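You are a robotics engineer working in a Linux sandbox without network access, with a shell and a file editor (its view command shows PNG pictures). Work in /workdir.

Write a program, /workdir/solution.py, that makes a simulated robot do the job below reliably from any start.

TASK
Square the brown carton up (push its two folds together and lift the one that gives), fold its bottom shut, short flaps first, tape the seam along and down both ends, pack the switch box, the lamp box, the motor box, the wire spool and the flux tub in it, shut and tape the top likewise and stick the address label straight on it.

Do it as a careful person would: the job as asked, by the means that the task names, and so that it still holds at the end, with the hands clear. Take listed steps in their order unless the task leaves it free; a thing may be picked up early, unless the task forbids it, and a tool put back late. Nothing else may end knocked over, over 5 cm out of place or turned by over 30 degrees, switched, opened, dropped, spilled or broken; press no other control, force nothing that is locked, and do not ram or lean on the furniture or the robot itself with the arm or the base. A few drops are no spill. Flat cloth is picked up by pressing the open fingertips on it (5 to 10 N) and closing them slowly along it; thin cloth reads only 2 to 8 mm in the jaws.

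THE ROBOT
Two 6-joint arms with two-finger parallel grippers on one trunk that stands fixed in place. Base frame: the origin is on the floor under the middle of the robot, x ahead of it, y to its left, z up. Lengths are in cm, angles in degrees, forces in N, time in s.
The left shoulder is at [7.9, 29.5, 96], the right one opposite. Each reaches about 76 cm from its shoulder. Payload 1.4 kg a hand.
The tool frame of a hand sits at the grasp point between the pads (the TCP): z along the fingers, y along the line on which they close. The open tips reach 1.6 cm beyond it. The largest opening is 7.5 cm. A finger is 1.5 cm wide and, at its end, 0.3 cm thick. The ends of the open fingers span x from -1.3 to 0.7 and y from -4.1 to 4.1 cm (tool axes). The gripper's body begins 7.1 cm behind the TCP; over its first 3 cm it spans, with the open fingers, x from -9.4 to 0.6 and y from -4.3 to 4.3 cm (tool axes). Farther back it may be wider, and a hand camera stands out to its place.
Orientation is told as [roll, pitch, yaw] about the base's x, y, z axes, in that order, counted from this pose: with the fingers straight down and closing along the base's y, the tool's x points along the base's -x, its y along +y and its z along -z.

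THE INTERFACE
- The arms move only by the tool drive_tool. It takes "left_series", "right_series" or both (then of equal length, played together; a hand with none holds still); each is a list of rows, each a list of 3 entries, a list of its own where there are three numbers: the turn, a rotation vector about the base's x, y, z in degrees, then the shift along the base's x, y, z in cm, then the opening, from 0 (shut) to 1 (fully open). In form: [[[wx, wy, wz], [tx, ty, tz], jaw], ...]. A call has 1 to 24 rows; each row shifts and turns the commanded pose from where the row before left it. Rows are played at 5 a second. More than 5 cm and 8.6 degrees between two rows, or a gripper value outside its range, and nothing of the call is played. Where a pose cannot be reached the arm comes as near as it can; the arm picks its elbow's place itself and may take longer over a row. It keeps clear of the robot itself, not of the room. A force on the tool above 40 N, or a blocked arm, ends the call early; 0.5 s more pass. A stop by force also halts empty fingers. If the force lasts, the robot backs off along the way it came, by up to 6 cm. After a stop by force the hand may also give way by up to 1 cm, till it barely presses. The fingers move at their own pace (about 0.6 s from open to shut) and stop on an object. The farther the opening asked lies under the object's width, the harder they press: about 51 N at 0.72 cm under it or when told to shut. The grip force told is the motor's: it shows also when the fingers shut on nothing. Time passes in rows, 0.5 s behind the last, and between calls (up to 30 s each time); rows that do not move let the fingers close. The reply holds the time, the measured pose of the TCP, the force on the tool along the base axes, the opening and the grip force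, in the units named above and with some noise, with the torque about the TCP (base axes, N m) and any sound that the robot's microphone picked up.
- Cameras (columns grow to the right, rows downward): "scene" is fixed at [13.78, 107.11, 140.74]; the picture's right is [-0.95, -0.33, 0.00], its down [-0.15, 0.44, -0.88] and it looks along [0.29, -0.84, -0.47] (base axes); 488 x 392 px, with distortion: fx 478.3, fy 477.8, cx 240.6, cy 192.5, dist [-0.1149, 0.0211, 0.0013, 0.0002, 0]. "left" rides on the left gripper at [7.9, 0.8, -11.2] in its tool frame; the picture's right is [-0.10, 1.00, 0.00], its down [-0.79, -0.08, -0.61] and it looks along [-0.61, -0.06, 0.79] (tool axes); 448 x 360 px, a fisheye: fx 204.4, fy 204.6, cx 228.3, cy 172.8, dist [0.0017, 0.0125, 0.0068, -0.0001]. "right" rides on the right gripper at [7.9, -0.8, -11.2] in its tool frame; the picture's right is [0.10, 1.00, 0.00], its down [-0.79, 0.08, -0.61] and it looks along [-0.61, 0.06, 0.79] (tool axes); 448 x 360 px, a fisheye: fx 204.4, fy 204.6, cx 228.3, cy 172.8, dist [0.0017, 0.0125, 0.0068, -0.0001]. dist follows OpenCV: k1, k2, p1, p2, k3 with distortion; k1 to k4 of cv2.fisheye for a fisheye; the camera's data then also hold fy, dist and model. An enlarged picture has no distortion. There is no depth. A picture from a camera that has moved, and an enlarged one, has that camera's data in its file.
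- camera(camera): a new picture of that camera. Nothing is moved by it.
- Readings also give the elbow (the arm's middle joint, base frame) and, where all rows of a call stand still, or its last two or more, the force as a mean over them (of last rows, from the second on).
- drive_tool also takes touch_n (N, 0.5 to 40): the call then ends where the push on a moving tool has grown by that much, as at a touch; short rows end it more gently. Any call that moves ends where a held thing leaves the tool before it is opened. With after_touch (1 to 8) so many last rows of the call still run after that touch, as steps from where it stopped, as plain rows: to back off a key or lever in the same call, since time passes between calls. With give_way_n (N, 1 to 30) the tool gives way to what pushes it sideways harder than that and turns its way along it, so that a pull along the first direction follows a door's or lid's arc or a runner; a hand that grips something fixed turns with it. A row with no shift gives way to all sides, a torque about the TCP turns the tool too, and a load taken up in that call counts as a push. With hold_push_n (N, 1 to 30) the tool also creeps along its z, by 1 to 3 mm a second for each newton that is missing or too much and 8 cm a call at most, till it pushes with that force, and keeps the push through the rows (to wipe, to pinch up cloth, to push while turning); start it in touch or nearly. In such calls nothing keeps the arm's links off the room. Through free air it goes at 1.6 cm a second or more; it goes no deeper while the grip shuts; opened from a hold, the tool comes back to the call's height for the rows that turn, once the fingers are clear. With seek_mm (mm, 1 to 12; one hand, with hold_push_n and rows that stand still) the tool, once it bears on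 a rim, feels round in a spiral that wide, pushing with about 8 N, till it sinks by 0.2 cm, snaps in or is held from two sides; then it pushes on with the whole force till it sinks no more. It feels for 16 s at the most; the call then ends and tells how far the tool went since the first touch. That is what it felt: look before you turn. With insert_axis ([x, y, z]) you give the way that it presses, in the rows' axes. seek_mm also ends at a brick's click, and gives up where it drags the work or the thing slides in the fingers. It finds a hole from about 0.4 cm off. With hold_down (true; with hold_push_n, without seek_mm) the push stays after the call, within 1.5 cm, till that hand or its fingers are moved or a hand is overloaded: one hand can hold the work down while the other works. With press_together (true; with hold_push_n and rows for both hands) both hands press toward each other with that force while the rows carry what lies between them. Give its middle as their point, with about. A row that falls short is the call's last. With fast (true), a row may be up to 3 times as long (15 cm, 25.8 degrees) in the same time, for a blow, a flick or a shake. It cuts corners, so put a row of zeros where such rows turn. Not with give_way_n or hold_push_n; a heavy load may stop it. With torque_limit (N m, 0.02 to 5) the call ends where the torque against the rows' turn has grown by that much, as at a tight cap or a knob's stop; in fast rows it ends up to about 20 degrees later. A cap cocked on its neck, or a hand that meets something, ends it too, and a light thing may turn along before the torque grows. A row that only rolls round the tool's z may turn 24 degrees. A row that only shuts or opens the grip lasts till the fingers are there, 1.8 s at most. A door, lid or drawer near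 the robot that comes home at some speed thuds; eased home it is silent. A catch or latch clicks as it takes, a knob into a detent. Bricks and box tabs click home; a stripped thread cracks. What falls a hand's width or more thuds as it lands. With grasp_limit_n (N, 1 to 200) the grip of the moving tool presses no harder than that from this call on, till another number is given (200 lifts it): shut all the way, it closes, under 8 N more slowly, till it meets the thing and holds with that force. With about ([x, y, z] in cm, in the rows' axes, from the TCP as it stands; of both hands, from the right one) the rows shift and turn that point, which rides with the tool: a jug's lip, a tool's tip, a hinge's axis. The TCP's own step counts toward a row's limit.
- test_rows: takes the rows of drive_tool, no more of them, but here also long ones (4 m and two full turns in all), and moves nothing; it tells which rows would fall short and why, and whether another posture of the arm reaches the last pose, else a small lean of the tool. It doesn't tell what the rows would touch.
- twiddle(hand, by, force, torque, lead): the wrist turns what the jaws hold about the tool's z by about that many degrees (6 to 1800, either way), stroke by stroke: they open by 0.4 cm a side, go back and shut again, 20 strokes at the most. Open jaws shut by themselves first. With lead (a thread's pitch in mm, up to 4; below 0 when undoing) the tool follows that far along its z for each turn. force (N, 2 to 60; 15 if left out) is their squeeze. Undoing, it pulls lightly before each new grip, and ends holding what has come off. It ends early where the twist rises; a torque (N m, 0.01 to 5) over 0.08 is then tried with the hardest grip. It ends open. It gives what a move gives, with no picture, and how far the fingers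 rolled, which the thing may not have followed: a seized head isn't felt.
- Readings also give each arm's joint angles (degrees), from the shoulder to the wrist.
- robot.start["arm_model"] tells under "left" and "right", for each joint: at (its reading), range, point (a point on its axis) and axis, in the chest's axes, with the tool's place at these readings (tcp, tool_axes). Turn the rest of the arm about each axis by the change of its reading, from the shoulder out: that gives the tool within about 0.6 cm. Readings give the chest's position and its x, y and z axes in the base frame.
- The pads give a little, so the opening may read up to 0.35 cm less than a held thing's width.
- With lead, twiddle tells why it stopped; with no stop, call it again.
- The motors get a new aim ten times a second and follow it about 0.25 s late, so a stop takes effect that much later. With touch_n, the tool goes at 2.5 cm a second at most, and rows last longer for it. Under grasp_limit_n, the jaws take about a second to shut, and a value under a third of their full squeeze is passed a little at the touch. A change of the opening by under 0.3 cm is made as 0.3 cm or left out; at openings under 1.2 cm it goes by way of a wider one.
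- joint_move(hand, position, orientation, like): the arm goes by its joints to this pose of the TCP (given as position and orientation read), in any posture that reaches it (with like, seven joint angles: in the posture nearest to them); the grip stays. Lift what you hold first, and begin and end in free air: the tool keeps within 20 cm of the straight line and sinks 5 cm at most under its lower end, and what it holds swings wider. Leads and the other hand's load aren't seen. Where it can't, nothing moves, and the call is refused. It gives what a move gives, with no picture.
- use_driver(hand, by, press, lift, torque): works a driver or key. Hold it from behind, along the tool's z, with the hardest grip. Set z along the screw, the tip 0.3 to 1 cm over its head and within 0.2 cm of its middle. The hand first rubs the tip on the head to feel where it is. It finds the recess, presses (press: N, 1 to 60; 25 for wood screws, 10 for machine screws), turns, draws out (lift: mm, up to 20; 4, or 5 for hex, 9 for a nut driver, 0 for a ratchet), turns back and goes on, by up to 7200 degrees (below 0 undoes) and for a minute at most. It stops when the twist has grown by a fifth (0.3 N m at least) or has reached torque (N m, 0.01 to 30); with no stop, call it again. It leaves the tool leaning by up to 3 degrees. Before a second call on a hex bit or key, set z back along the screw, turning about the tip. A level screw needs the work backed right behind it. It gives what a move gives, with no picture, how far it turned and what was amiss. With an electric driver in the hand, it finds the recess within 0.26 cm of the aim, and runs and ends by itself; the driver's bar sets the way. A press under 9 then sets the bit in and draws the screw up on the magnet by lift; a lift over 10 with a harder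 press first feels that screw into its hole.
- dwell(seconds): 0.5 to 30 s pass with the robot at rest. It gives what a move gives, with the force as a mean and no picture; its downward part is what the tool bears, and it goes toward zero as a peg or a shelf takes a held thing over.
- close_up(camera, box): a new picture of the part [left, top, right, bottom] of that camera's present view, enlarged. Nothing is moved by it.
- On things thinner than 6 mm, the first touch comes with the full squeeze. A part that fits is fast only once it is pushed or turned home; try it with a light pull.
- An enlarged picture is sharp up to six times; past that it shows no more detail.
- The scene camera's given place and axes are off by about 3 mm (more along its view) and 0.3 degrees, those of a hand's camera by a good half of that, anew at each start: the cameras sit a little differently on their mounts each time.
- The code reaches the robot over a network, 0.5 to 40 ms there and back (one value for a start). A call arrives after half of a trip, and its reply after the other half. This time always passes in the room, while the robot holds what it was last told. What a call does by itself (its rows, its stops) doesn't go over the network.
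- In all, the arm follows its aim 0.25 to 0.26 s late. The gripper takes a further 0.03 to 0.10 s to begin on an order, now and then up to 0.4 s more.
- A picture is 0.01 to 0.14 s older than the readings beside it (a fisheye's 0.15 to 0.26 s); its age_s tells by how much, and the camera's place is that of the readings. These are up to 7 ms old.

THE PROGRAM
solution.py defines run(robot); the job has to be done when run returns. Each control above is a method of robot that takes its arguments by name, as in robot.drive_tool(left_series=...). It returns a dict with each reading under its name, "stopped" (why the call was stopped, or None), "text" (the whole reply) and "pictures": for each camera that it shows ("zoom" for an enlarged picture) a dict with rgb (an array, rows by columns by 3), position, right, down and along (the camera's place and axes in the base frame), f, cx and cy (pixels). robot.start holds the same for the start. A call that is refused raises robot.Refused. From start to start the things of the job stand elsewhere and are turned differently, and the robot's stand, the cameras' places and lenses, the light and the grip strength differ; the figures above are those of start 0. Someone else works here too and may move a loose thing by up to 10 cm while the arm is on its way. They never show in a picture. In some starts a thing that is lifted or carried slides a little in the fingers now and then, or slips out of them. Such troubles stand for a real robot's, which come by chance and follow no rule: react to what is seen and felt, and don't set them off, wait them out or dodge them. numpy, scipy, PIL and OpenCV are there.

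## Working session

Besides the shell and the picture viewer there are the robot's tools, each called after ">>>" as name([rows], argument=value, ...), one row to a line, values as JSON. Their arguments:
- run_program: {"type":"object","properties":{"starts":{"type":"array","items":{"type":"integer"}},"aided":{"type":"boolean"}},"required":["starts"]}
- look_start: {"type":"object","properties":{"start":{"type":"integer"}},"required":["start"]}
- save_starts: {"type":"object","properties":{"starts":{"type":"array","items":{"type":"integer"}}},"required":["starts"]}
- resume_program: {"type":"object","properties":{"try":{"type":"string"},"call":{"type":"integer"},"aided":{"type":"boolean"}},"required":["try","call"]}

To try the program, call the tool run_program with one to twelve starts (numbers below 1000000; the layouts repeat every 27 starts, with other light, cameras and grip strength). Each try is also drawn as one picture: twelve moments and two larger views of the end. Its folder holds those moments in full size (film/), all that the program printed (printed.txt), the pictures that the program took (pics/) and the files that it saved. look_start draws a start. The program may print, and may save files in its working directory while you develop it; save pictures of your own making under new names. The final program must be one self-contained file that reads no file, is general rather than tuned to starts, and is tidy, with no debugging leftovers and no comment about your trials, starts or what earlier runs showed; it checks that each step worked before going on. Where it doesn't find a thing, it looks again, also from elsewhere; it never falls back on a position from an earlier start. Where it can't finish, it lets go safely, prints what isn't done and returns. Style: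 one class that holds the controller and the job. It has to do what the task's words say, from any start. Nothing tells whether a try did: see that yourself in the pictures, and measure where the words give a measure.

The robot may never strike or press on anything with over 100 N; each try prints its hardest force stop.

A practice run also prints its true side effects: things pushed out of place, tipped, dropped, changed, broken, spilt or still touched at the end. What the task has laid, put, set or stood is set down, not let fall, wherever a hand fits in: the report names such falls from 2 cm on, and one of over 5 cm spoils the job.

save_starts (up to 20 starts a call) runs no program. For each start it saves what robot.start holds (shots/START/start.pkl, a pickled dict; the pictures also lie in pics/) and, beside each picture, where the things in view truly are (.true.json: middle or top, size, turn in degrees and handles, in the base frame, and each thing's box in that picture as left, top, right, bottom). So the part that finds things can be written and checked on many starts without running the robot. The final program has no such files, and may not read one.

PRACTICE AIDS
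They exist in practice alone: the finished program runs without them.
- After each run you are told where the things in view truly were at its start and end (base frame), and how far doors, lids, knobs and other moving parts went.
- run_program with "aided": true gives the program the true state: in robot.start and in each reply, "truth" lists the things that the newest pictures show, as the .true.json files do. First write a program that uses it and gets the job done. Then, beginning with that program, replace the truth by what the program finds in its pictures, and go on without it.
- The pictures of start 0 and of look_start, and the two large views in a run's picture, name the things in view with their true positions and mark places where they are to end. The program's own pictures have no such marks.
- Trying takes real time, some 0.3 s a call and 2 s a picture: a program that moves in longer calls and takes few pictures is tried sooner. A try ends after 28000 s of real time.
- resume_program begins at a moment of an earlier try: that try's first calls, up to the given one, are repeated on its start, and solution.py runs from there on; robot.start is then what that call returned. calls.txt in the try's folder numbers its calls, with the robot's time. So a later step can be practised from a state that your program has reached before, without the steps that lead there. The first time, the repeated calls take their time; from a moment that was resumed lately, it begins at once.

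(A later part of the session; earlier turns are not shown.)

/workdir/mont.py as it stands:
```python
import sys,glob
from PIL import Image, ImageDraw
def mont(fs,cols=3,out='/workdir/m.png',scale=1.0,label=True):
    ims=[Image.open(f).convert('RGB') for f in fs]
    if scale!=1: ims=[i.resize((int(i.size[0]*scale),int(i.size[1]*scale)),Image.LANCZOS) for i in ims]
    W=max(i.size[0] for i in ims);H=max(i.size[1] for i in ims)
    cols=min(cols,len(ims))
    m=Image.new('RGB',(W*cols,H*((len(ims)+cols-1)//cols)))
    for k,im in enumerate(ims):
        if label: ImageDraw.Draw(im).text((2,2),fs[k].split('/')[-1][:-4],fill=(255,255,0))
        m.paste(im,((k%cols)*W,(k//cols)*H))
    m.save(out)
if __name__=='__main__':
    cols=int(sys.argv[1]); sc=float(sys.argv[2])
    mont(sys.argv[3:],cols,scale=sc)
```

>>> run_program(starts=[1,12], aided=true)

```text
start 1: the program ran to its end; ended at 37 s after 24 calls; force stops 0; side effects: parcel flux is still touched; picture: runs/010_start1/film.png
truly, at the start (base frame, cm): brown carton middle [52.3, 15.6, 74.2], turned -91.0 degrees; switch box middle [48.6, 40.3, 75.6], turned -82.0 degrees; brown carton inside top [47.3, 15.6, 81.8], turned -91.0 degrees; lamp box middle [56.7, 44.7, 75.7], turned 7.0 degrees; motor box middle [56.8, 37.1, 76.1], turned 2.0 degrees; wire spool middle [40.8, 43.7, 75.8], turned 95.0 degrees; flux tub middle [41.6, 35.7, 76.3], turned -85.0 degrees; address label middle [60.3, -36.1, 81.5], turned -87.0 degrees; brown carton back bottom flap middle [42.8, 0.7, 75.1], turned to 0.0 degrees (shut 90.0, open 0.0); brown carton front bottom flap middle [42.9, 15.7, 74.2], turned to 0.0 degrees (shut 90.0, open 0.0); brown carton left bottom flap middle [43.3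, 18.7, 74.8], turned to 0.0 degrees (shut 90.0, open 0.0); brown carton back wall middle [52.1, 0.6, 75.1], turned to 178.0 degrees (shut 90.0, open 0.0); brown carton left wall middle [52.3, 18.6, 74.8], turned to 2.0 degrees (shut 90.0, open 0.0); order tray middle [49.1, 40.3, 74.6], turned -85.0 degrees; blue tape gun middle [51.7, -18.1, 76.9], turned 11.0 degrees; brown carton back top flap middle [61.5, 0.5, 75.1], turned to 0.0 degrees (shut 90.0, open 0.0)
truly, at the end (base frame, cm): switch box middle [48.8, 43.2, 75.6], turned -83.0 degrees; brown carton inside top [39.0, 16.6, 81.9], turned -90.0 degrees; lamp box middle [57.1, 47.6, 75.7], turned 6.0 degrees; motor box middle [57.1, 39.9, 76.1], turned 1.0 degrees; wire spool middle [41.1, 46.7, 75.8], turned 94.0 degrees; flux tub middle [42.1, 36.7, 76.2], turned -171.0 degrees; address label middle [60.3, -36.1, 81.5], turned -87.0 degrees; brown carton left wall middle [44.0, 19.7, 74.8], turned to 2.0 degrees (shut 90.0, open 0.0); brown carton left bottom flap middle [35.0, 19.6, 74.8], turned to 0.3 degrees (shut 90.0, open 0.0); brown carton left top flap middle [53.0, 19.7, 74.8], turned to 0.5 degrees (shut 90.0, open 0.0); brown carton front bottom flap middle [34.6, 16.6, 74.2], turned to 0.0 degrees (shut 90.0, open 0.0); order tray middle [49.3, 43.3, 74.6], turned -86.0 degrees; brown carton right wall middle [44.0, -1.4, 74.4], turned to 2.0 degrees (shut 90.0, open 0.0); brown carton back wall middle [44.0, 1.7, 75.1], turned to 178.0 degrees (shut 90.0, open 0.0); brown carton right bottom flap middle [35.0, -1.4, 74.4], turned to -0.0 degrees (shut 90.0, open 0.0); brown carton back bottom flap middle [34.6, 1.6, 75.1], turned to 0.4 degrees (shut 90.0, open 0.0)
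truly, parts that move: brown carton back bottom flap turns from 90 (shut) to 0 (open) degrees: 0 at the start, 0 to 0.4 on the way, 0.4 at the end; brown carton front bottom flap turns from 90 (shut) to 0 (open) degrees: 0 at the start, 0 to 0.2 on the way, 0 at the end; brown carton left bottom flap turns from 90 (shut) to 0 (open) degrees: 0 at the start, 0 to 0.3 on the way, 0.3 at the end; brown carton back wall turns from 90 (shut) to 0 (open) degrees: 178 at the start, 177.8 to 178 on the way, 178 at the end; brown carton left wall turns from 90 (shut) to 0 (open) degrees: 2 at the start, 2 to 2.2 on the way, 2 at the end; brown carton back top flap turns from 90 (shut) to 0 (open) degrees: 0 at the start, 0 to 0 on the way, 0 at the end; brown carton left top flap turns from 90 (shut) to 0 (open) degrees: 0 at the start, 0 to 0.6 on the way, 0.5 at the end; brown carton front top flap turns from 90 (shut) to 0 (open) degrees: 0 at the start, -0.1 to 0 on the way, -0.1 at the end
2 -8.1 76.1] [ 30. -15.  10.] e [ 0.  -0.8 -0.6] [-1.  0. -1.] F [ 0.5 -1.1 -1. ] w 0.0 
   carton [43.7, 18.2, 74.2] -89.0 0 bw=178 lbf=0 ltf=0 lw=2 rbf=0 rw=2
#11 t17  l [43.3 29.  75.5] [-13. -10.   0.] e [0.1 1.3 0.3] [ 2. -0.  1.] F [0.8 3.  3.4] w 0.0 
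#11 t17  r [43.1 -8.  77.2] [ 29. -16.  10.] e [-0.1 -0.9 -0.8] [-2.  1. -1.] F [ 2.4 -1.5  0.1] w 0.0 
   carton [43.6, 18.2, 74.6] -89.0 2 bw=178 lbf=0 ltf=0 lw=2 rbf=0 rw=2
#12 t18  l [43.3 29.  75.5] [-13. -10.   0.] e [0.1 1.3 0.3] [ 2. -0.  1.] F [0.4 3.  3.1] w 0.0 
#12 t18  r [43.1 -7.9 78.9] [ 30. -17.  10.] e [-0.  -1.2 -0.8] [-2.  1. -1.] F [ 1.6 -2.7 -1.3] w 0.0 
   carton [43.6, 18.2, 75.0] -89.0 5 bbf=0 bw=178 lbf=0 ltf=0 lw=2 rbf=0 rw=2
#14 t20  l [43.3 29.  75.5] [-13. -10.   0.] e [0.1 1.3 0.3] [ 2. -0.  1.] F [-0.1  3.4  2.4] w 0.0 
#14 t20  r [43.3 -7.6 80.8] [ 29. -18.   9.] e [ 0.1 -1.9 -1. ] [-4.  1. -2.] F [ 3.  -3.8 -0.7] w 0.0 
   carton [43.7, 18.3, 75.6] -89.0 8 bw=178 fbf=0 lbf=0 ltf=0 lw=2 rbf=0 rw=2
#15 t21  l [43.3 29.  75.5] [-13. -10.   0.] e [0.1 1.3 0.3] [ 2. -0.  1.] F [0.4 3.9 4. ] w 0.0 
#15 t21  r [43.6 -7.1 82.9] [ 28. -20.   9.] e [ 0.5 -3.4 -1.6] [-6.  1. -4.] F [-0.6 -7.9 -0.1] w 0.0 
   carton [43.8, 18.4, 76.2] -88.0 11 bw=178 fbf=0 lbf=0 ltf=0 lw=2 rbf=0 rw=2
#16 t23  l [43.4 30.2 75.5] [-17. -10.   1.] e [0.3 2.3 0.3] [ 4. -0.  2.] F [-2.7  5.1  3.1] w 0.0 
#16 t23  r [44.  -5.4 84.6] [ 27. -22.   8.] e [ 0.9 -4.5 -1.9] [-8.  1. -5.] F [ -4.9 -14.1   2.1] w 0.0 
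   carton [44.1, 19.6, 76.7] -87.0 14 bbf=0 bw=178 lbf=0 ltf=0 lw=2 rbf=0 rw=2
#18 t25  l [43.5 31.8 75.5] [-27.  -9.   1.] e [0.4 3.5 0.5] [8. 1. 2.] F [-2.8  6.4  8.8] w 0.0 
#18 t25  r [47.2 -2.6 86.5] [ 23. -30.   6.] e [ 4.2 -8.2 -1.8] [-14.  -3. -12.] F [ -0.8 -19.7   4.2] w 0.0 
   carton [45.2, 21.3, 77.6] -81.0 18 bbf=0 bw=178 lbf=0 ltf=0 lw=2 rbf=0 rw=2
#19 t28  l [44.2 34.1 75.7] [-37. -10.   1.] e [1.  5.6 1. ] [12. -0.  3.] F [-6.  10.6 15.5] w 0.0 
#19 t28  r [48.4 -1.1 81.4] [ 15. -31.   7.] e [  5.4 -13.4  -4.9] [-23.  -1. -17.] F [  0.3 -25.6   2.9] w 0.0 
   carton [46.0, 23.2, 76.4] -80.0 9 bbf=0 bw=178 lbf=0 ltf=1 lw=2 rbf=0 rw=2
#21 t30  r [43.9  5.6 93.2] [ 40. -35.   9.] e [ 0.9 -0.7  0.9] [-1. -2. -2.] F [-1.8  0.1  1.9] w 0.0 
   carton [44.8, 20.8, 82.5] -86.0 49 bbf=0 btf=0 bw=178 lbf=0 ltf=1 lw=2 rbf=-0 rw=2
   carton [44.3, 17.7, 78.5] -88.0 24 bbf=0 bw=178 fbf=0 lbf=0 ltf=1 lw=2 rbf=-0 rw=2
   carton [44.0, 16.6, 74.2] -90.0 0 bw=178 fbf=0 ftf=-0 lbf=0 ltf=0 lw=2 rw=2

start 12: the program ran to its end; ended at 55 s after 32 calls; force stops 0; side effects: parcel gun is still touched; picture: runs/010_start12/film.png
truly, at the start (base frame, cm): brown carton middle [48.1, 15.9, 74.2], turned -91.0 degrees; switch box middle [49.5, 40.5, 75.6], turned -87.0 degrees; brown carton inside top [43.2, 15.9, 81.8], turned -91.0 degrees; lamp box middle [58.0, 44.3, 75.7], turned 2.0 degrees; motor box middle [57.5, 36.7, 76.1], turned -3.0 degrees; wire spool middle [42.0, 44.5, 75.8], turned 90.0 degrees; flux tub middle [42.2, 36.5, 76.3], turned -90.0 degrees; address label middle [57.8, -33.7, 81.5], turned -87.0 degrees; brown carton back bottom flap middle [38.5, 1.0, 75.1], turned to 0.0 degrees (shut 90.0, open 0.0); brown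 carton front bottom flap middle [38.8, 16.0, 74.2], turned to 0.0 degrees (shut 90.0, open 0.0); brown carton back wall middle [47.9, 0.9, 75.1], turned to 178.0 degrees (shut 90.0, open 0.0); brown carton left bottom flap middle [39.2, 19.0, 74.8], turned to 0.0 degrees (shut 90.0, open 0.0); order tray middle [50.0, 40.5, 74.6], turned -90.0 degrees; brown carton left wall middle [48.2, 18.9, 74.8], turned to 2.0 degrees (shut 90.0, open 0.0); blue tape gun middle [48.9, -16.9, 76.9], turned 1.0 degrees; brown carton back top flap middle [57.3, 0.7, 75.1], turned to 0.0 degrees (shut 90.0, open 0.0)
truly, at the end (base frame, cm): brown carton middle [48.1, 15.9, 74.2], turned -91.0 degrees; switch box middle [49.5, 40.5, 75.6], turned -87.0 degrees; brown carton inside top [43.2, 15.9, 81.8], turned -91.0 degrees; lamp box middle [58.0, 44.3, 75.7], turned 2.0 degrees; motor box middle [57.5, 36.7, 76.1], turned -3.0 degrees; wire spool middle [42.0, 44.5, 75.8], turned 90.0 degrees; flux tub middle [42.2, 36.5, 76.3], turned -90.0 degrees; address label middle [57.8, -33.8, 81.5], turned -86.0 degrees; blue tape gun middle [38.0, 6.8, 91.0], turned -37.0 degrees; brown carton left wall middle [48.2, 18.9, 74.8], turned to 2.0 degrees (shut 90.0, open 0.0); brown carton left top flap middle [57.2, 18.8, 74.8], turned to 0.0 degrees (shut 90.0, open 0.0); brown carton front top flap middle [57.5, 15.7, 74.2], turned to 0.0 degrees (shut 90.0, open 0.0); brown carton left bottom flap middle [39.2, 19.0, 74.8], turned to 0.0 degrees (shut 90.0, open 0.0); brown carton front bottom flap middle [38.8, 16.0, 74.2], turned to 0.0 degrees (shut 90.0, open 0.0); brown carton back wall middle [47.9, 0.9, 75.1], turned to 178.0 degrees (shut 90.0, open 0.0); brown carton back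 bottom flap middle [38.5, 1.0, 75.1], turned to 0.0 degrees (shut 90.0, open 0.0)
truly, parts that move: brown carton back bottom flap turns from 90 (shut) to 0 (open) degrees: 0 at the start, 0 to 0 on the way, 0 at the end; brown carton front bottom flap turns from 90 (shut) to 0 (open) degrees: 0 at the start, 0 to 0 on the way, 0 at the end; brown carton back wall turns from 90 (shut) to 0 (open) degrees: 178 at the start, 178 to 178 on the way, 178 at the end; brown carton left bottom flap turns from 90 (shut) to 0 (open) degrees: 0 at the start, 0 to 0 on the way, 0 at the end; brown carton left wall turns from 90 (shut) to 0 (open) degrees: 2 at the start, 2 to 2 on the way, 2 at the end; brown carton back top flap turns from 90 (shut) to 0 (open) degrees: 0 at the start, 0 to 0 on the way, 0 at the end; brown carton right bottom flap turns from 90 (shut) to 0 (open) degrees: -0 at the start, -0 to -0 on the way, -0 at the end; brown carton right wall turns from 90 (shut) to 0 (open) degrees: 2 at the start, 2 to 2 on the way, 2 at the end
#2 t4  r [ 41.6 -18.8  76.7] [  0. -10.   1.] e [0.1 0.1 0.3] [ 0. -0. -0.] F [-0.1  0.1  1.2] w 5.3 
   settled right [-0.14  0.05 -0.02]
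#4 t7  r [ 41.4 -18.9  76.4] [  0. -10.   1.] e [0.1 0.1 0.3] [ 0. -0.  0.] F [-2.6  0.   0.9] w 2.18 
#5 t9  r [ 39.6 -19.5  82.9] [-1. -5.  1.] e [-1.7 -0.6 -1.3] [-1.  4.  0.] F [ 0.  -0.2 -5.7] w 2.18 
{'name': 'blue tape gun', 'centre': [47.0, -17.5, 82.6], 'size': [30.7, 12.5, 5.8], 'yaw': 1.0, 'tilt': 5, 'foot_top_z': [78.2, 87.0], 'handles': [[37.7, -19.5, 83.5]]} [-1.13, -0.34, -5.19] [-0.1, 0.39, 0.01]
#8 t14  r [ 35.9 -23.8  76.7] [ -1. -12. -75.] e [-0.4 -0.6  0.2] [-2.  0. -0.] F [-0.2  1.3  3. ] w 2.18 
#9 t16  r [ 35.9 -23.8  76.7] [ -1. -12. -75.] e [-0.4 -0.6  0.3] [-2.  0.  0.] F [-0.9  0.   0.4] w 5.27 
{'name': 'blue tape gun', 'centre': [39.4, -30.6, 76.9], 'size': [30.7, 12.5, 5.8], 'yaw': -75.0, 'tilt': 0, 'foot_top_z': [74.0, 79.8], 'handles': [[35.2, -22.0, 76.9]]}
#14 t29  r [ 36.1 -25.4  76.7] [ -0.  15. 105.] e [ 0.1 -0.1  0.3] [ 0. -0. -0.] F [-1.5 -0.4  2.6] w 5.27 
   settled right [-0.05 -0.   -0.07]
#17 t32  r [ 36.1 -25.2  76.3] [  0.  15. 105.] e [-0.1 -0.   0. ] [0. 0. 0.] F [ 0.1 -0.1 -0.6] w 2.18 
#18 t35  r [ 35.5 -24.7  87.1] [  2.  12. 106.] e [-0.7  0.5 -1.2] [2. 2. 0.] F [-0.8  0.6 -4.3] w 2.18 
{'name': 'blue tape gun', 'centre': [38.8, -30.0, 87.2], 'size': [30.7, 12.5, 5.8], 'yaw': -75.0, 'tilt': 3, 'foot_top_z': [83.4, 91.1], 'handles': [[34.6, -21.5, 87.8]]}
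#21 t44  r [47.3  2.3 99.9] [-54. -53. 112.] e [-1.2 -0.7 -4.9] [-4.  8. -0.] F [ 5.6  4.6 -4.2] w 2.18 
#22 t46  r [48.   2.7 95.1] [-62. -53. 119.] e [-0.5 -0.3 -1.6] [-1.  4. -0.] F [0.6 0.5 0.6] w 2.18 
{'name': 'blue tape gun', 'centre': [51.5, -0.3, 90.9], 'size': [30.7, 12.5, 5.8], 'yaw': -35.0, 'tilt': 86, 'foot_top_z': [74.5, 107.4], 'handles': [[46.2, 3.2, 97.9]]} [51.7  -0.36 91.08]
#25 t48  r [48.8  3.1 94.4] [-72. -52. 126.] e [0.3 0.1 1.1] [ 1. -1. -0.] F [-2.1  0.5  1.9] w 2.18 
#27 t53  r [38.9  8.8 94.3] [-73. -50. 128.] e [ 0.8 -0.2  1. ] [ 0. -3. -0.] F [2.3 0.9 0.7] w 2.18 
   carton [48.1, 15.9, 74.5] -91.0 2 bbf=0 bw=178 fbf=-0 ftf=0 lbf=0 ltf=0 lw=2
#30 t55  r [34.2 10.1 95.1] [-62. -51. 119.] e [-0.5 -0.9 -2.6] [-4.  3.  0.] F [-0.8 -2.7 -3.7] w 2.18 
   carton [48.1, 15.9, 74.2] -91.0 0 bbf=0 bw=178 fbf=0 ftf=0 lbf=0 ltf=0 lw=2
```

```bash
cd /workdir; python3 mont.py 4 1.0 $(ls runs/010_start1/pics/*zoom.png | sed -n 2,4p) $(ls runs/010_start1/pics/*right.png | tail -1) $(ls runs/010_start12/pics/*zoom.png)
```

```text
(no output)
```

View /workdir/m.png

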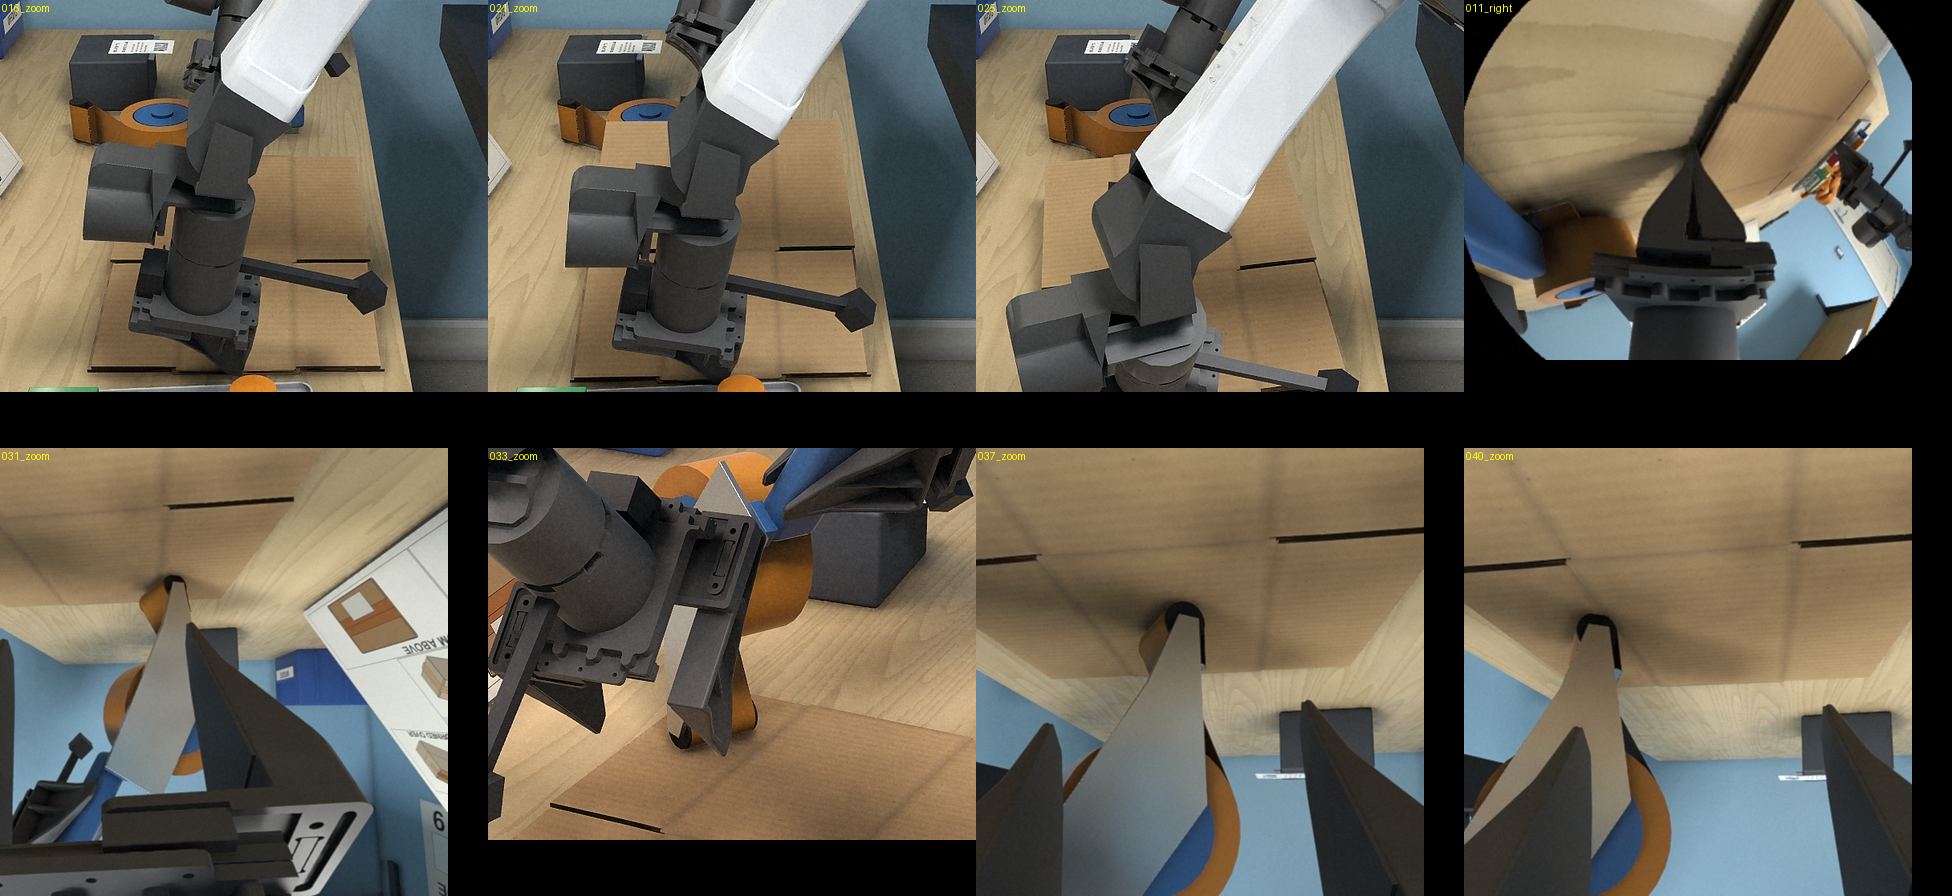

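```bash
cd /workdir; ls; ls dev runs; cat dev/base.py dev/bot.py dev/tbot.py
```

```text
dev
lay.py
lock
m.png
mont.py
pics
runs
shots
solution.py
start0
t.py
t2.py
dev:
__pycache__
base.py
bot.py
sfm.py
tbot.py

runs:
003_start1
004_start1
005_start2
006_start1
007_start1
007_start12
008_start1
009_start1
010_start1
010_start12
import numpy as np, cv2
from scipy.spatial.transform import Rotation as Rot
np.set_printoptions(precision=2, suppress=True, linewidth=200)
R0 = np.diag([-1.0, 1.0, -1.0])
X, Y, Z = np.eye(3)
def rot(axis, deg):
    axis = np.asarray(axis, float)
    return Rot.from_rotvec(axis / np.linalg.norm(axis) * np.radians(deg)).as_matrix()
def rpy(r, p, y):
    return Rot.from_euler('xyz', [r, p, y], degrees=True).as_matrix() @ R0
def to_rpy(R):
    return Rot.from_matrix(R[:3, :3] @ R0).as_euler('xyz', degrees=True)
def pose(p, R=np.eye(3)):
    T = np.eye(4); T[:3, :3] = R; T[:3, 3] = p
    return T
def inv(T):
    return pose(-T[:3, :3].T @ T[:3, 3], T[:3, :3].T)
def rvec(R):
    return np.degrees(Rot.from_matrix(R[:3, :3]).as_rotvec())
def rmat(v):
    return Rot.from_rotvec(np.radians(v)).as_matrix()
def unit(v):
    v = np.asarray(v, float); return v / np.linalg.norm(v)
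def app(T, p):
    return np.asarray(p, float) @ T[:3, :3].T + T[:3, 3]
def blend(A, B, s):
    return pose(A[:3, 3] + s * (B[:3, 3] - A[:3, 3]), rmat(s * rvec(B[:3, :3] @ A[:3, :3].T)) @ A[:3, :3])
def shifted(T, d):
    return pose(T[:3, 3] + np.asarray(d, float), T[:3, :3])
def tool(z, y):
    """orientation with fingers along z and closing (about) along y"""
    z = unit(z); x = unit(np.cross(y, z)); return np.column_stack([x, np.cross(z, x), z])

class Kin:
    def __init__(s, model, chest=(0, 0, 96.0)):
        idx = [0, 1, 3, 4, 5, 6]
        s.at = np.array(model['at'])[idx]; s.rng = np.array(model['range'])[idx]
        s.pt = np.array(model['point'])[idx] + chest; s.ax = np.array([unit(a) for a in np.array(model['axis'])[idx]])
        u, _, v = np.linalg.svd(np.array(model['tool_axes']).T)
        s.T0 = pose(np.array(model['tcp']) + chest, u @ v)
    def frames(s, q):
        T = np.eye(4); out = []
        for i in range(6):
            R = rmat(s.ax[i] * (q[i] - s.at[i]))
            T = T @ pose(s.pt[i] - R @ s.pt[i], R); out.append(T)
        return out
    def fk(s, q):
        return s.frames(q)[-1] @ s.T0
    def jac(s, q):
        F = s.frames(q); T = F[-1] @ s.T0; J = np.zeros((6, 6))
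        for i in range(6):
            a = F[i][:3, :3] @ s.ax[i]; p = app(F[i], s.pt[i])
            J[:3, i] = np.cross(a, T[:3, 3] - p) * np.pi / 180; J[3:, i] = a
        return T, J
    def ik(s, T, q0=None):
        q = np.array(s.at if q0 is None else q0, float); w = np.array([1, 1, 1, .3, .3, .3])
        for _ in range(60):
            C, J = s.jac(q)
            e = np.r_[T[:3, 3] - C[:3, 3], rvec(T[:3, :3] @ C[:3, :3].T)] * w
            if np.linalg.norm(e) < 1e-3: break
            J = J * w[:, None]
            dq = np.linalg.solve(J.T @ J + 1e-4 * np.eye(6), J.T @ e)
            q = np.clip(q + dq * min(1, 20 / np.abs(dq).max()), s.rng[:, 0], s.rng[:, 1])
        return q, np.linalg.norm(e)

class Cam:
    def __init__(s, d, T=None):
        s.rgb = d.get('rgb'); s.f = d['f']; s.fy = d.get('fy', d['f']); s.cx = d['cx']; s.cy = d['cy']
        s.model = d.get('model'); s.dist = np.array(d.get('dist', [0] * 5), float)
        if T is None:
            u, _, v = np.linalg.svd(np.column_stack([d['right'], d['down'], d['along']]))
            T = pose(d['position'], u @ v)
        s.T = T
    def project(s, P):
        p = app(inv(s.T), P); k = s.dist
        if s.model == 'fisheye':
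            r = np.hypot(p[..., 0], p[..., 1]) + 1e-9; t = np.arctan2(r, p[..., 2]); t2 = t * t
            g = t * (1 + t2 * (k[0] + t2 * (k[1] + t2 * (k[2] + t2 * k[3])))) / r
            x, y = p[..., 0] * g, p[..., 1] * g
        else:
            z = np.maximum(p[..., 2], 1e-3); x, y = p[..., 0] / z, p[..., 1] / z
            if s.model == 'radial':
                r2 = np.minimum(x * x + y * y, 1.2); g = 1 + r2 * (k[0] + r2 * (k[1] + r2 * k[4]))
                x, y = x * g + 2 * k[2] * x * y + k[3] * (r2 + 2 * x * x), y * g + k[2] * (r2 + 2 * y * y) + 2 * k[3] * x * y
        return np.stack([s.f * x + s.cx, s.fy * y + s.cy], -1)
    def rays(s, uv):
        uv = np.asarray(uv, float); x = (uv[..., 0] - s.cx) / s.f; y = (uv[..., 1] - s.cy) / s.fy; k = s.dist
        if s.model == 'fisheye':
            rd = np.hypot(x, y) + 1e-9; t = rd.copy()
            for _ in range(12):
                t2 = t * t
                t = t - (t * (1 + t2 * (k[0] + t2 * (k[1] + t2 * (k[2] + t2 * k[3])))) - rd) / (1 + t2 * (3 * k[0] + t2 * (5 * k[1] + t2 * (7 * k[2] + t2 * 9 * k[3]))))
            d = np.stack([x / rd * np.sin(t), y / rd * np.sin(t), np.cos(t)], -1)
        else:
            if s.model == 'radial':
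                x0, y0 = x, y
                for _ in range(12):
                    r2 = x * x + y * y; g = 1 + r2 * (k[0] + r2 * (k[1] + r2 * k[4]))
                    x, y = (x0 - 2 * k[2] * x * y - k[3] * (r2 + 2 * x * x)) / g, (y0 - k[2] * (r2 + 2 * y * y) - 2 * k[3] * x * y) / g
            d = np.stack([x, y, np.ones_like(x)], -1); d /= np.linalg.norm(d, axis=-1, keepdims=True)
        return d @ s.T[:3, :3].T
    def on_plane(s, uv, z):
        d = s.rays(uv); o = s.T[:3, 3]
        return o + d * ((z - o[2]) / d[..., 2])[..., None]
    def ortho(s, x0, x1, y0, y1, z, res=0.2):
        xs = np.arange(x1, x0, -res); ys = np.arange(y1, y0, -res)
        P = np.stack(np.broadcast_arrays(xs[:, None], ys[None, :], z), -1)
        uv = s.project(P).astype(np.float32)
        return cv2.remap(s.rgb, uv[..., 0], uv[..., 1], cv2.INTER_LINEAR)
def load_cam(png):
    import json
    from PIL import Image
    d = json.load(open(png[:-4] + '.json')); d['rgb'] = np.array(Image.open(png).convert('RGB'))
    return Cam(d)

LIM = np.array([[-148, 173], [-88, 118], [2, 175], [-88, 88], [2, 178], [-118, 118]], float)
L1, L2, L3, BEND = 26.4, 25.22, 7.41, 13.75
WRIST = np.array([-4.4, 0, -16.62])
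SIDE = {'left': 1, 'right': -1}
def chain(h, q):
    """points along the arm (shoulder, elbow, wrist pitch, wrist) and the tool pose"""
    sg = SIDE[h]; Rb = rot(Z, -sg * q[0])
    P0 = np.array([6, 30 * sg, 96.0]) + Rb @ [2, 0, 0]
    P1 = P0 + Rb @ rot(Y, q[1]) @ Z * L1
    P2 = P1 + Rb @ rot(Y, q[1] + q[2] - BEND) @ Z * L2
    Rd = Rb @ rot(Y, q[1] + q[2] + q[3])
    P3 = P2 + Rd @ Z * L3
    R = Rd @ rot(X, -sg * (q[4] - 90)) @ rot(Z, -sg * q[5])
    return np.array([P0, P1, P2, P3]), pose(P3 - R @ WRIST, R)
def ik(h, T):
    """joint angles and the margin (deg) to the nearest limit; negative when out of reach"""
    sg = SIDE[h]; R = T[:3, :3]; W = T[:3, 3] + R @ WRIST - [6, 30 * sg, 96.0]
    az = np.arctan2(W[1], W[0]); c, s = np.cos(az), np.sin(az)
    M = np.array([[c, s, 0], [-s, c, 0], [0, 0, 1]]) @ R
    pitch = np.arctan2(M[0, 2], M[2, 2])
    if pitch < -1: pitch += 2 * np.pi
    side = -np.arcsin(np.clip(M[1, 2], -1, 1)); roll = np.arctan2(M[1, 0], M[1, 1])
    r = np.hypot(W[0], W[1]) - 2 - L3 * np.sin(pitch); z = W[2] - L3 * np.cos(pitch); D = np.hypot(r, z)
    e = np.arccos(np.clip((D * D - L1 * L1 - L2 * L2) / (2 * L1 * L2), -1, 1))
    a2 = np.arctan2(r, z) - np.arctan2(L2 * np.sin(e), L1 + L2 * np.cos(e))
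    q = np.degrees([-sg * az, a2, e, 0, -sg * side, -sg * roll]) + [0, 0, BEND, 0, 90, 0]
    q[3] = np.degrees(pitch) - q[1] - q[2]
    return q, min(np.min(q - LIM[:, 0]), np.min(LIM[:, 1] - q), 4 * (L1 + L2 - D))
def torques(h, q):
    P, T = chain(h, q); sg = SIDE[h]; n = rot(Z, -sg * q[0]) @ Y
    ms = [((P[0] + P[1]) / 2, 1.2), ((P[1] + P[2]) / 2, 1.0), ((P[2] + P[3]) / 2, .45), (app(T, [-4, 0, -11]), 1.1)]
    t = np.zeros(6)
    for j in (1, 2, 3): t[j] = sum(np.cross(p - P[j - 1], [0, 0, -m * .098]) @ n for p, m in ms[j - 1:])
    a5 = -sg * np.cross(n, unit(P[3] - P[2])); t[4] = np.cross(ms[3][0] - P[3], [0, 0, -1.1 * .098]) @ a5
    return t
from base import *
import pickle
H = ('left', 'right')
class Bot:
    def __init__(s, robot):
        s.r = robot; s.now = dict(robot.start); s.truth = {}; s.n = 0
        s.kin = {h: Kin(pickle.load(open('/workdir/shots/0/start.pkl', 'rb'))['arm_model'][h]) for h in H}
        s.take(robot.start, count=False)
        s.cmd = {h: s.at(h) for h in H}
        s.jaw = {h: min(1.0, s.now[h + '_width'] / 7.5) if s.now[h + '_gripper_force'] < 5 else 0.0 for h in H}
    def take(s, r, count=True):
        s.n += count
        s.now.update(r)
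        for t in r.get('truth', []) or []: s.truth[t['name']] = t
        return r
    def at(s, h):
        return pose(s.now[h + '_position'], rpy(*s.now[h + '_orientation']))
    def q(s, h):
        return np.array(s.now[h + '_joint angles'])[[0, 1, 3, 4, 5, 6]]
    def F(s, h):
        return np.array(s.now[h + '_contact_force'])
    def show(s, tag='', hands=H):
        for h in hands:
            A = s.at(h); C = s.cmd[h]
            print('#%d t%.1f' % (s.n, s.now['time_s']), tag, h[0], 'p', A[:3, 3].round(1), 'rpy', to_rpy(A).round(0), 'err', (A[:3, 3] - C[:3, 3]).round(1), rvec(A[:3, :3] @ C[:3, :3].T).round(1), 'F', s.F(h), 'w', s.now[h + '_width'], s.now['stopped'] or '')
    def path(s, left=None, right=None, jaws=None, step=3.0, turn=7.0, hold=0, verbose=True, **kw):
        """lists of poses (equal length) for each hand"""
        ways = {h: w if isinstance(w, list) else [w] for h, w in (('left', left), ('right', right)) if w is not None}
        jaws = jaws or {}
        for h in jaws:
            s.jaw[h] = jaws[h]
            if h not in ways: ways[h] = [s.cmd[h]] * max([1] + [len(w) for w in ways.values()])
        N = max(len(w) for w in ways.values())
        seq = {h: [s.cmd[h]] for h in ways}
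        for k in range(N):
            tgt = {h: w[min(k, len(w) - 1)] for h, w in ways.items()}; frm = {h: seq[h][-1] for h in ways}
            n = max(1, *[int(np.ceil(max(np.linalg.norm(tgt[h][:3, 3] - frm[h][:3, 3]) / step, np.linalg.norm(rvec(tgt[h][:3, :3] @ frm[h][:3, :3].T)) / turn) - 1e-6)) for h in ways])
            for h in ways: seq[h] += [blend(frm[h], tgt[h], (i + 1) / n) for i in range(n)]
        for h in ways: seq[h] += [seq[h][-1]] * hold
        M = len(next(iter(seq.values()))) - 1
        for a in range(0, M, 24):
            b = min(M, a + 24)
            args = {h + '_series': [[rvec(q[i + 1][:3, :3] @ q[i][:3, :3].T).tolist(), (q[i + 1][:3, 3] - q[i][:3, 3]).tolist(), float(s.jaw[h])] for i in range(a, b)] for h, q in seq.items()}
            r = s.take(s.r.drive_tool(**args, **kw))
            for h in ways: s.cmd[h] = seq[h][b]
            if r['stopped']:
                for h in ways: s.cmd[h] = s.at(h)
                break
        if verbose: s.show(hands=list(ways))
        return r
    def go(s, h, T, jaw=None, **kw):
        return s.path(**{h: T}, jaws=None if jaw is None else {h: jaw}, **kw)
    def grip(s, h, jaw, **kw):
        return s.path(jaws={h: jaw}, hold=3, **kw)
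    def pic(s, c):
        r = s.take(s.r.camera(camera=c)); return Cam(r['pictures'][c])
    def zoom(s, c, box):
        r = s.take(s.r.close_up(camera=c, box=[float(b) for b in box])); return Cam(r['pictures']['zoom'])
    def watch(s, p, size=40.0):
        """enlarged scene picture round a point"""
        if not hasattr(s, 'scene'):
            s.scene = Cam(s.r.start['pictures']['scene']) if 'scene' in s.r.start.get('pictures', {}) else s.pic('scene')
        u, v = s.scene.project(np.array(p, float)); d = np.linalg.norm(s.scene.T[:3, 3] - p)
        w = min(244, s.scene.f * size / d / 2); hh = w * 392 / 488
        u = np.clip(u, w, 488 - w); v = np.clip(v, hh, 392 - hh)
        return s.zoom('scene', [u - w, v - hh, u + w, v + hh])
    def T(s, name):
        t = s.truth[name]; return np.array(t['centre']), t['yaw']
    def joint_way(s, h, T):
        a = ik(h, s.cmd[h])[0]; b, m = ik(h, T)
        assert m > 0, (h, b, m)
        n = int(np.abs(b - a).max() / 4) + 1
        return [chain(h, a + (b - a) * (i + 1) / n)[1] for i in range(n)]
    def swing(s, h, T, **kw):
        return s.path(**{h: s.joint_way(h, T)}, step=4.5, turn=8, **kw)
from bot import *
import os, time
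class Err:
    """true pose <-> read pose"""
    def __init__(s, h, x):
        k = 0 if h == 'left' else 6; s.h = h
        s.off = x[k:k + 6]; s.comp = np.array([0, .045, 0, .3, .3, 0]); s.off = s.off + np.array([0, 0, 5.4 * x[14], 0, 0, 0]); s.play = np.array([0, 0, 0, .09, .1, 0])
        g = x[48 + k:54 + k]; B = pose([6, 30 * SIDE[h], 90]); s.B = B @ pose(g[:3], rmat(g[3:])) @ inv(B)
        e = x[30 + k:36 + k]; s.mount = pose(e[:3], rmat(e[3:]))
    def d(s, q):
        t = torques(s.h, q); return s.off + s.comp * t + s.play * np.tanh(t / .05)
    def true(s, T):
        q = ik(s.h, T)[0]; return s.B @ chain(s.h, q + s.d(q))[1] @ inv(chain(s.h, q)[1]) @ T
    def read(s, T):
        U = inv(s.B) @ T; q = ik(s.h, U)[0]; return chain(s.h, q - s.d(q))[1] @ inv(chain(s.h, q)[1]) @ U
def variant():
    for k in range(99):
        try:
            os.close(os.open('/workdir/lock/%d' % k, os.O_CREAT | os.O_EXCL)); print('variant', k); return k
        except FileExistsError: pass
class TBot(Bot):
    def __init__(s, robot, start=1):
        Bot.__init__(s, robot)
        x = pickle.load(open('/workdir/runs/007_start%d/T2.pkl' % start, 'rb'))[0]
        s.err = {h: Err(h, x) for h in H}; s.log = []
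    def tat(s, h): return s.err[h].true(s.at(h))
    def tcmd(s, h): return s.err[h].true(s.cmd[h])
    def show(s, tag='', hands=H):
        for h in hands:
            A = s.tat(h); C = s.tcmd(h)
            print('#%d t%.0f' % (s.n, s.now['time_s']), tag, h[0], A[:3, 3].round(1), to_rpy(A).round(0), 'e', (A[:3, 3] - C[:3, 3]).round(1), rvec(A[:3, :3] @ C[:3, :3].T).round(0), 'F', s.F(h), 'w', s.now[h + '_width'], s.now['stopped'] or '')
    def mv(s, left=None, right=None, **kw):
        w = {h: [s.err[h].read(T) for T in (v if isinstance(v, list) else [v])] for h, v in (('left', left), ('right', right)) if v is not None}
        for h in w:
            for T in w[h]:
                q, m = ik(h, T)
                if m < 0: print('UNREACHABLE', h, T[:3, 3], to_rpy(T), q.round(0), round(m, 1)); break
        return s.path(**w, **kw)
    def sw(s, left=None, right=None, **kw):
        w = {h: s.joint_way(h, s.err[h].read(v)) for h, v in (('left', left), ('right', right)) if v is not None}
        return s.path(**w, step=4.5, turn=8, **kw)
    def rel(s, h, d, **kw): return s.mv(**{h: shifted(s.tcmd(h), d)}, **kw)
    def cam(s, h, box=None):
        c = s.pic(h) if box is None else s.zoom(h, box)
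        c.T = s.tat(h) @ inv(s.at(h)) @ c.T @ s.err[h].mount
        s.log.append((h, c, s.tat(h), dict(s.truth))); return c
    def see(s, p, size=45):
        c = s.watch(np.array(p, float), size); s.log.append(('scene', c, {h: s.tat(h) for h in H}, dict(s.truth))); return c
    def save(s): pickle.dump(s.log, open('log.pkl', 'wb'))
    def carton(s):
        t = {k: v for k, v in ((t['name'], t) for t in s.now.get('truth', []))}
        c = t.get('brown carton', {})
        print('   carton', c.get('centre'), c.get('yaw'), c.get('tilt'), ' '.join('%s=%.0f' % (''.join(w[0] for w in k.split()[2:]), v['now']) for k, v in sorted(t.items()) if 'now' in v))
def tip(p, R, off=(-0.3, 0, 1.6)):
    return pose(np.asarray(p, float) - R @ np.asarray(off, float), R)
ROLLER = np.array([14.1, -5.0, 0])
def grasp_in_gun(alpha, gx=-7.5, gz=-0.5, flip=False):
    a = np.radians(alpha)
    return pose([gx, -1.85, gz], tool([np.cos(a), 0, -np.sin(a)], -Y if flip else Y))
def gun_at(p, u, up, beta):
    """gun pose with the roller's middle at p, travelling along u on a face with normal up, handle leaning ahead by beta"""
    b = np.radians(beta); n = -up * np.cos(b) - u * np.sin(b); a = np.cross(up, u)
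    R = np.column_stack([n, np.cross(a, n), a]); return pose(p - R @ ROLLER, R)
def settle(b, h, T, tol=.15, n=3):
    for _ in range(n):
        A = b.tat(h); d = T[:3, 3] - A[:3, 3]; r = rvec(T[:3, :3] @ A[:3, :3].T)
        if np.linalg.norm(d) < tol and np.linalg.norm(r) < .7: break
        C = b.tcmd(h); b.mv(**{h: pose(C[:3, 3] + np.clip(d, -1, 1), rmat(np.clip(r, -4, 4)) @ C[:3, :3])}, verbose=False)
    print('   settled', h, (b.tat(h)[:3, 3] - T[:3, 3]).round(2))
def look_pose(h, eye, target):
    """a reachable tool pose whose camera at eye looks at target"""
    sg = SIDE[h]; M = pose([7.9, .8 * sg, -11.2], np.column_stack([unit([-.1 * sg, 1, 0]), np.cross(unit([-.61, -.06 * sg, .79]), unit([-.1 * sg, 1, 0])), unit([-.61, -.06 * sg, .79])]))
    u, _, v = np.linalg.svd(M[:3, :3]); M[:3, :3] = u @ v
    d = unit(np.array(target, float) - eye); best = None
    for a in range(0, 360, 10):
        for up in (15, 25):
            T = pose(eye, rot(d, a) @ tool(d, np.cross(d, Z) + 1e-3) @ rot(X, -up)) @ inv(M); m = min(ik(h, T)[1], 3 * (min(app(T, [[0, 0, 2], [-10, 0, -6], [-14, 0, -17]])[:, 2]) - 80))
            if best is None or m > best[0]: best = (m, T)
    return best[1]
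def gun_pose(b):
    p, yaw = b.T('blue tape gun'); return pose(p, rot(Z, yaw))
def zoom_on(b, h, p, size):
    c = b.cam(h); u, v = c.project(np.array(p, float)); w = min(150, c.f * size / np.linalg.norm(c.T[:3, 3] - p) / 2); hh = w * .8
    u = np.clip(u, w, 448 - w); v = np.clip(v, hh, 360 - hh)
    return b.cam(h, [u - w, v - hh, u + w, v + hh])
```

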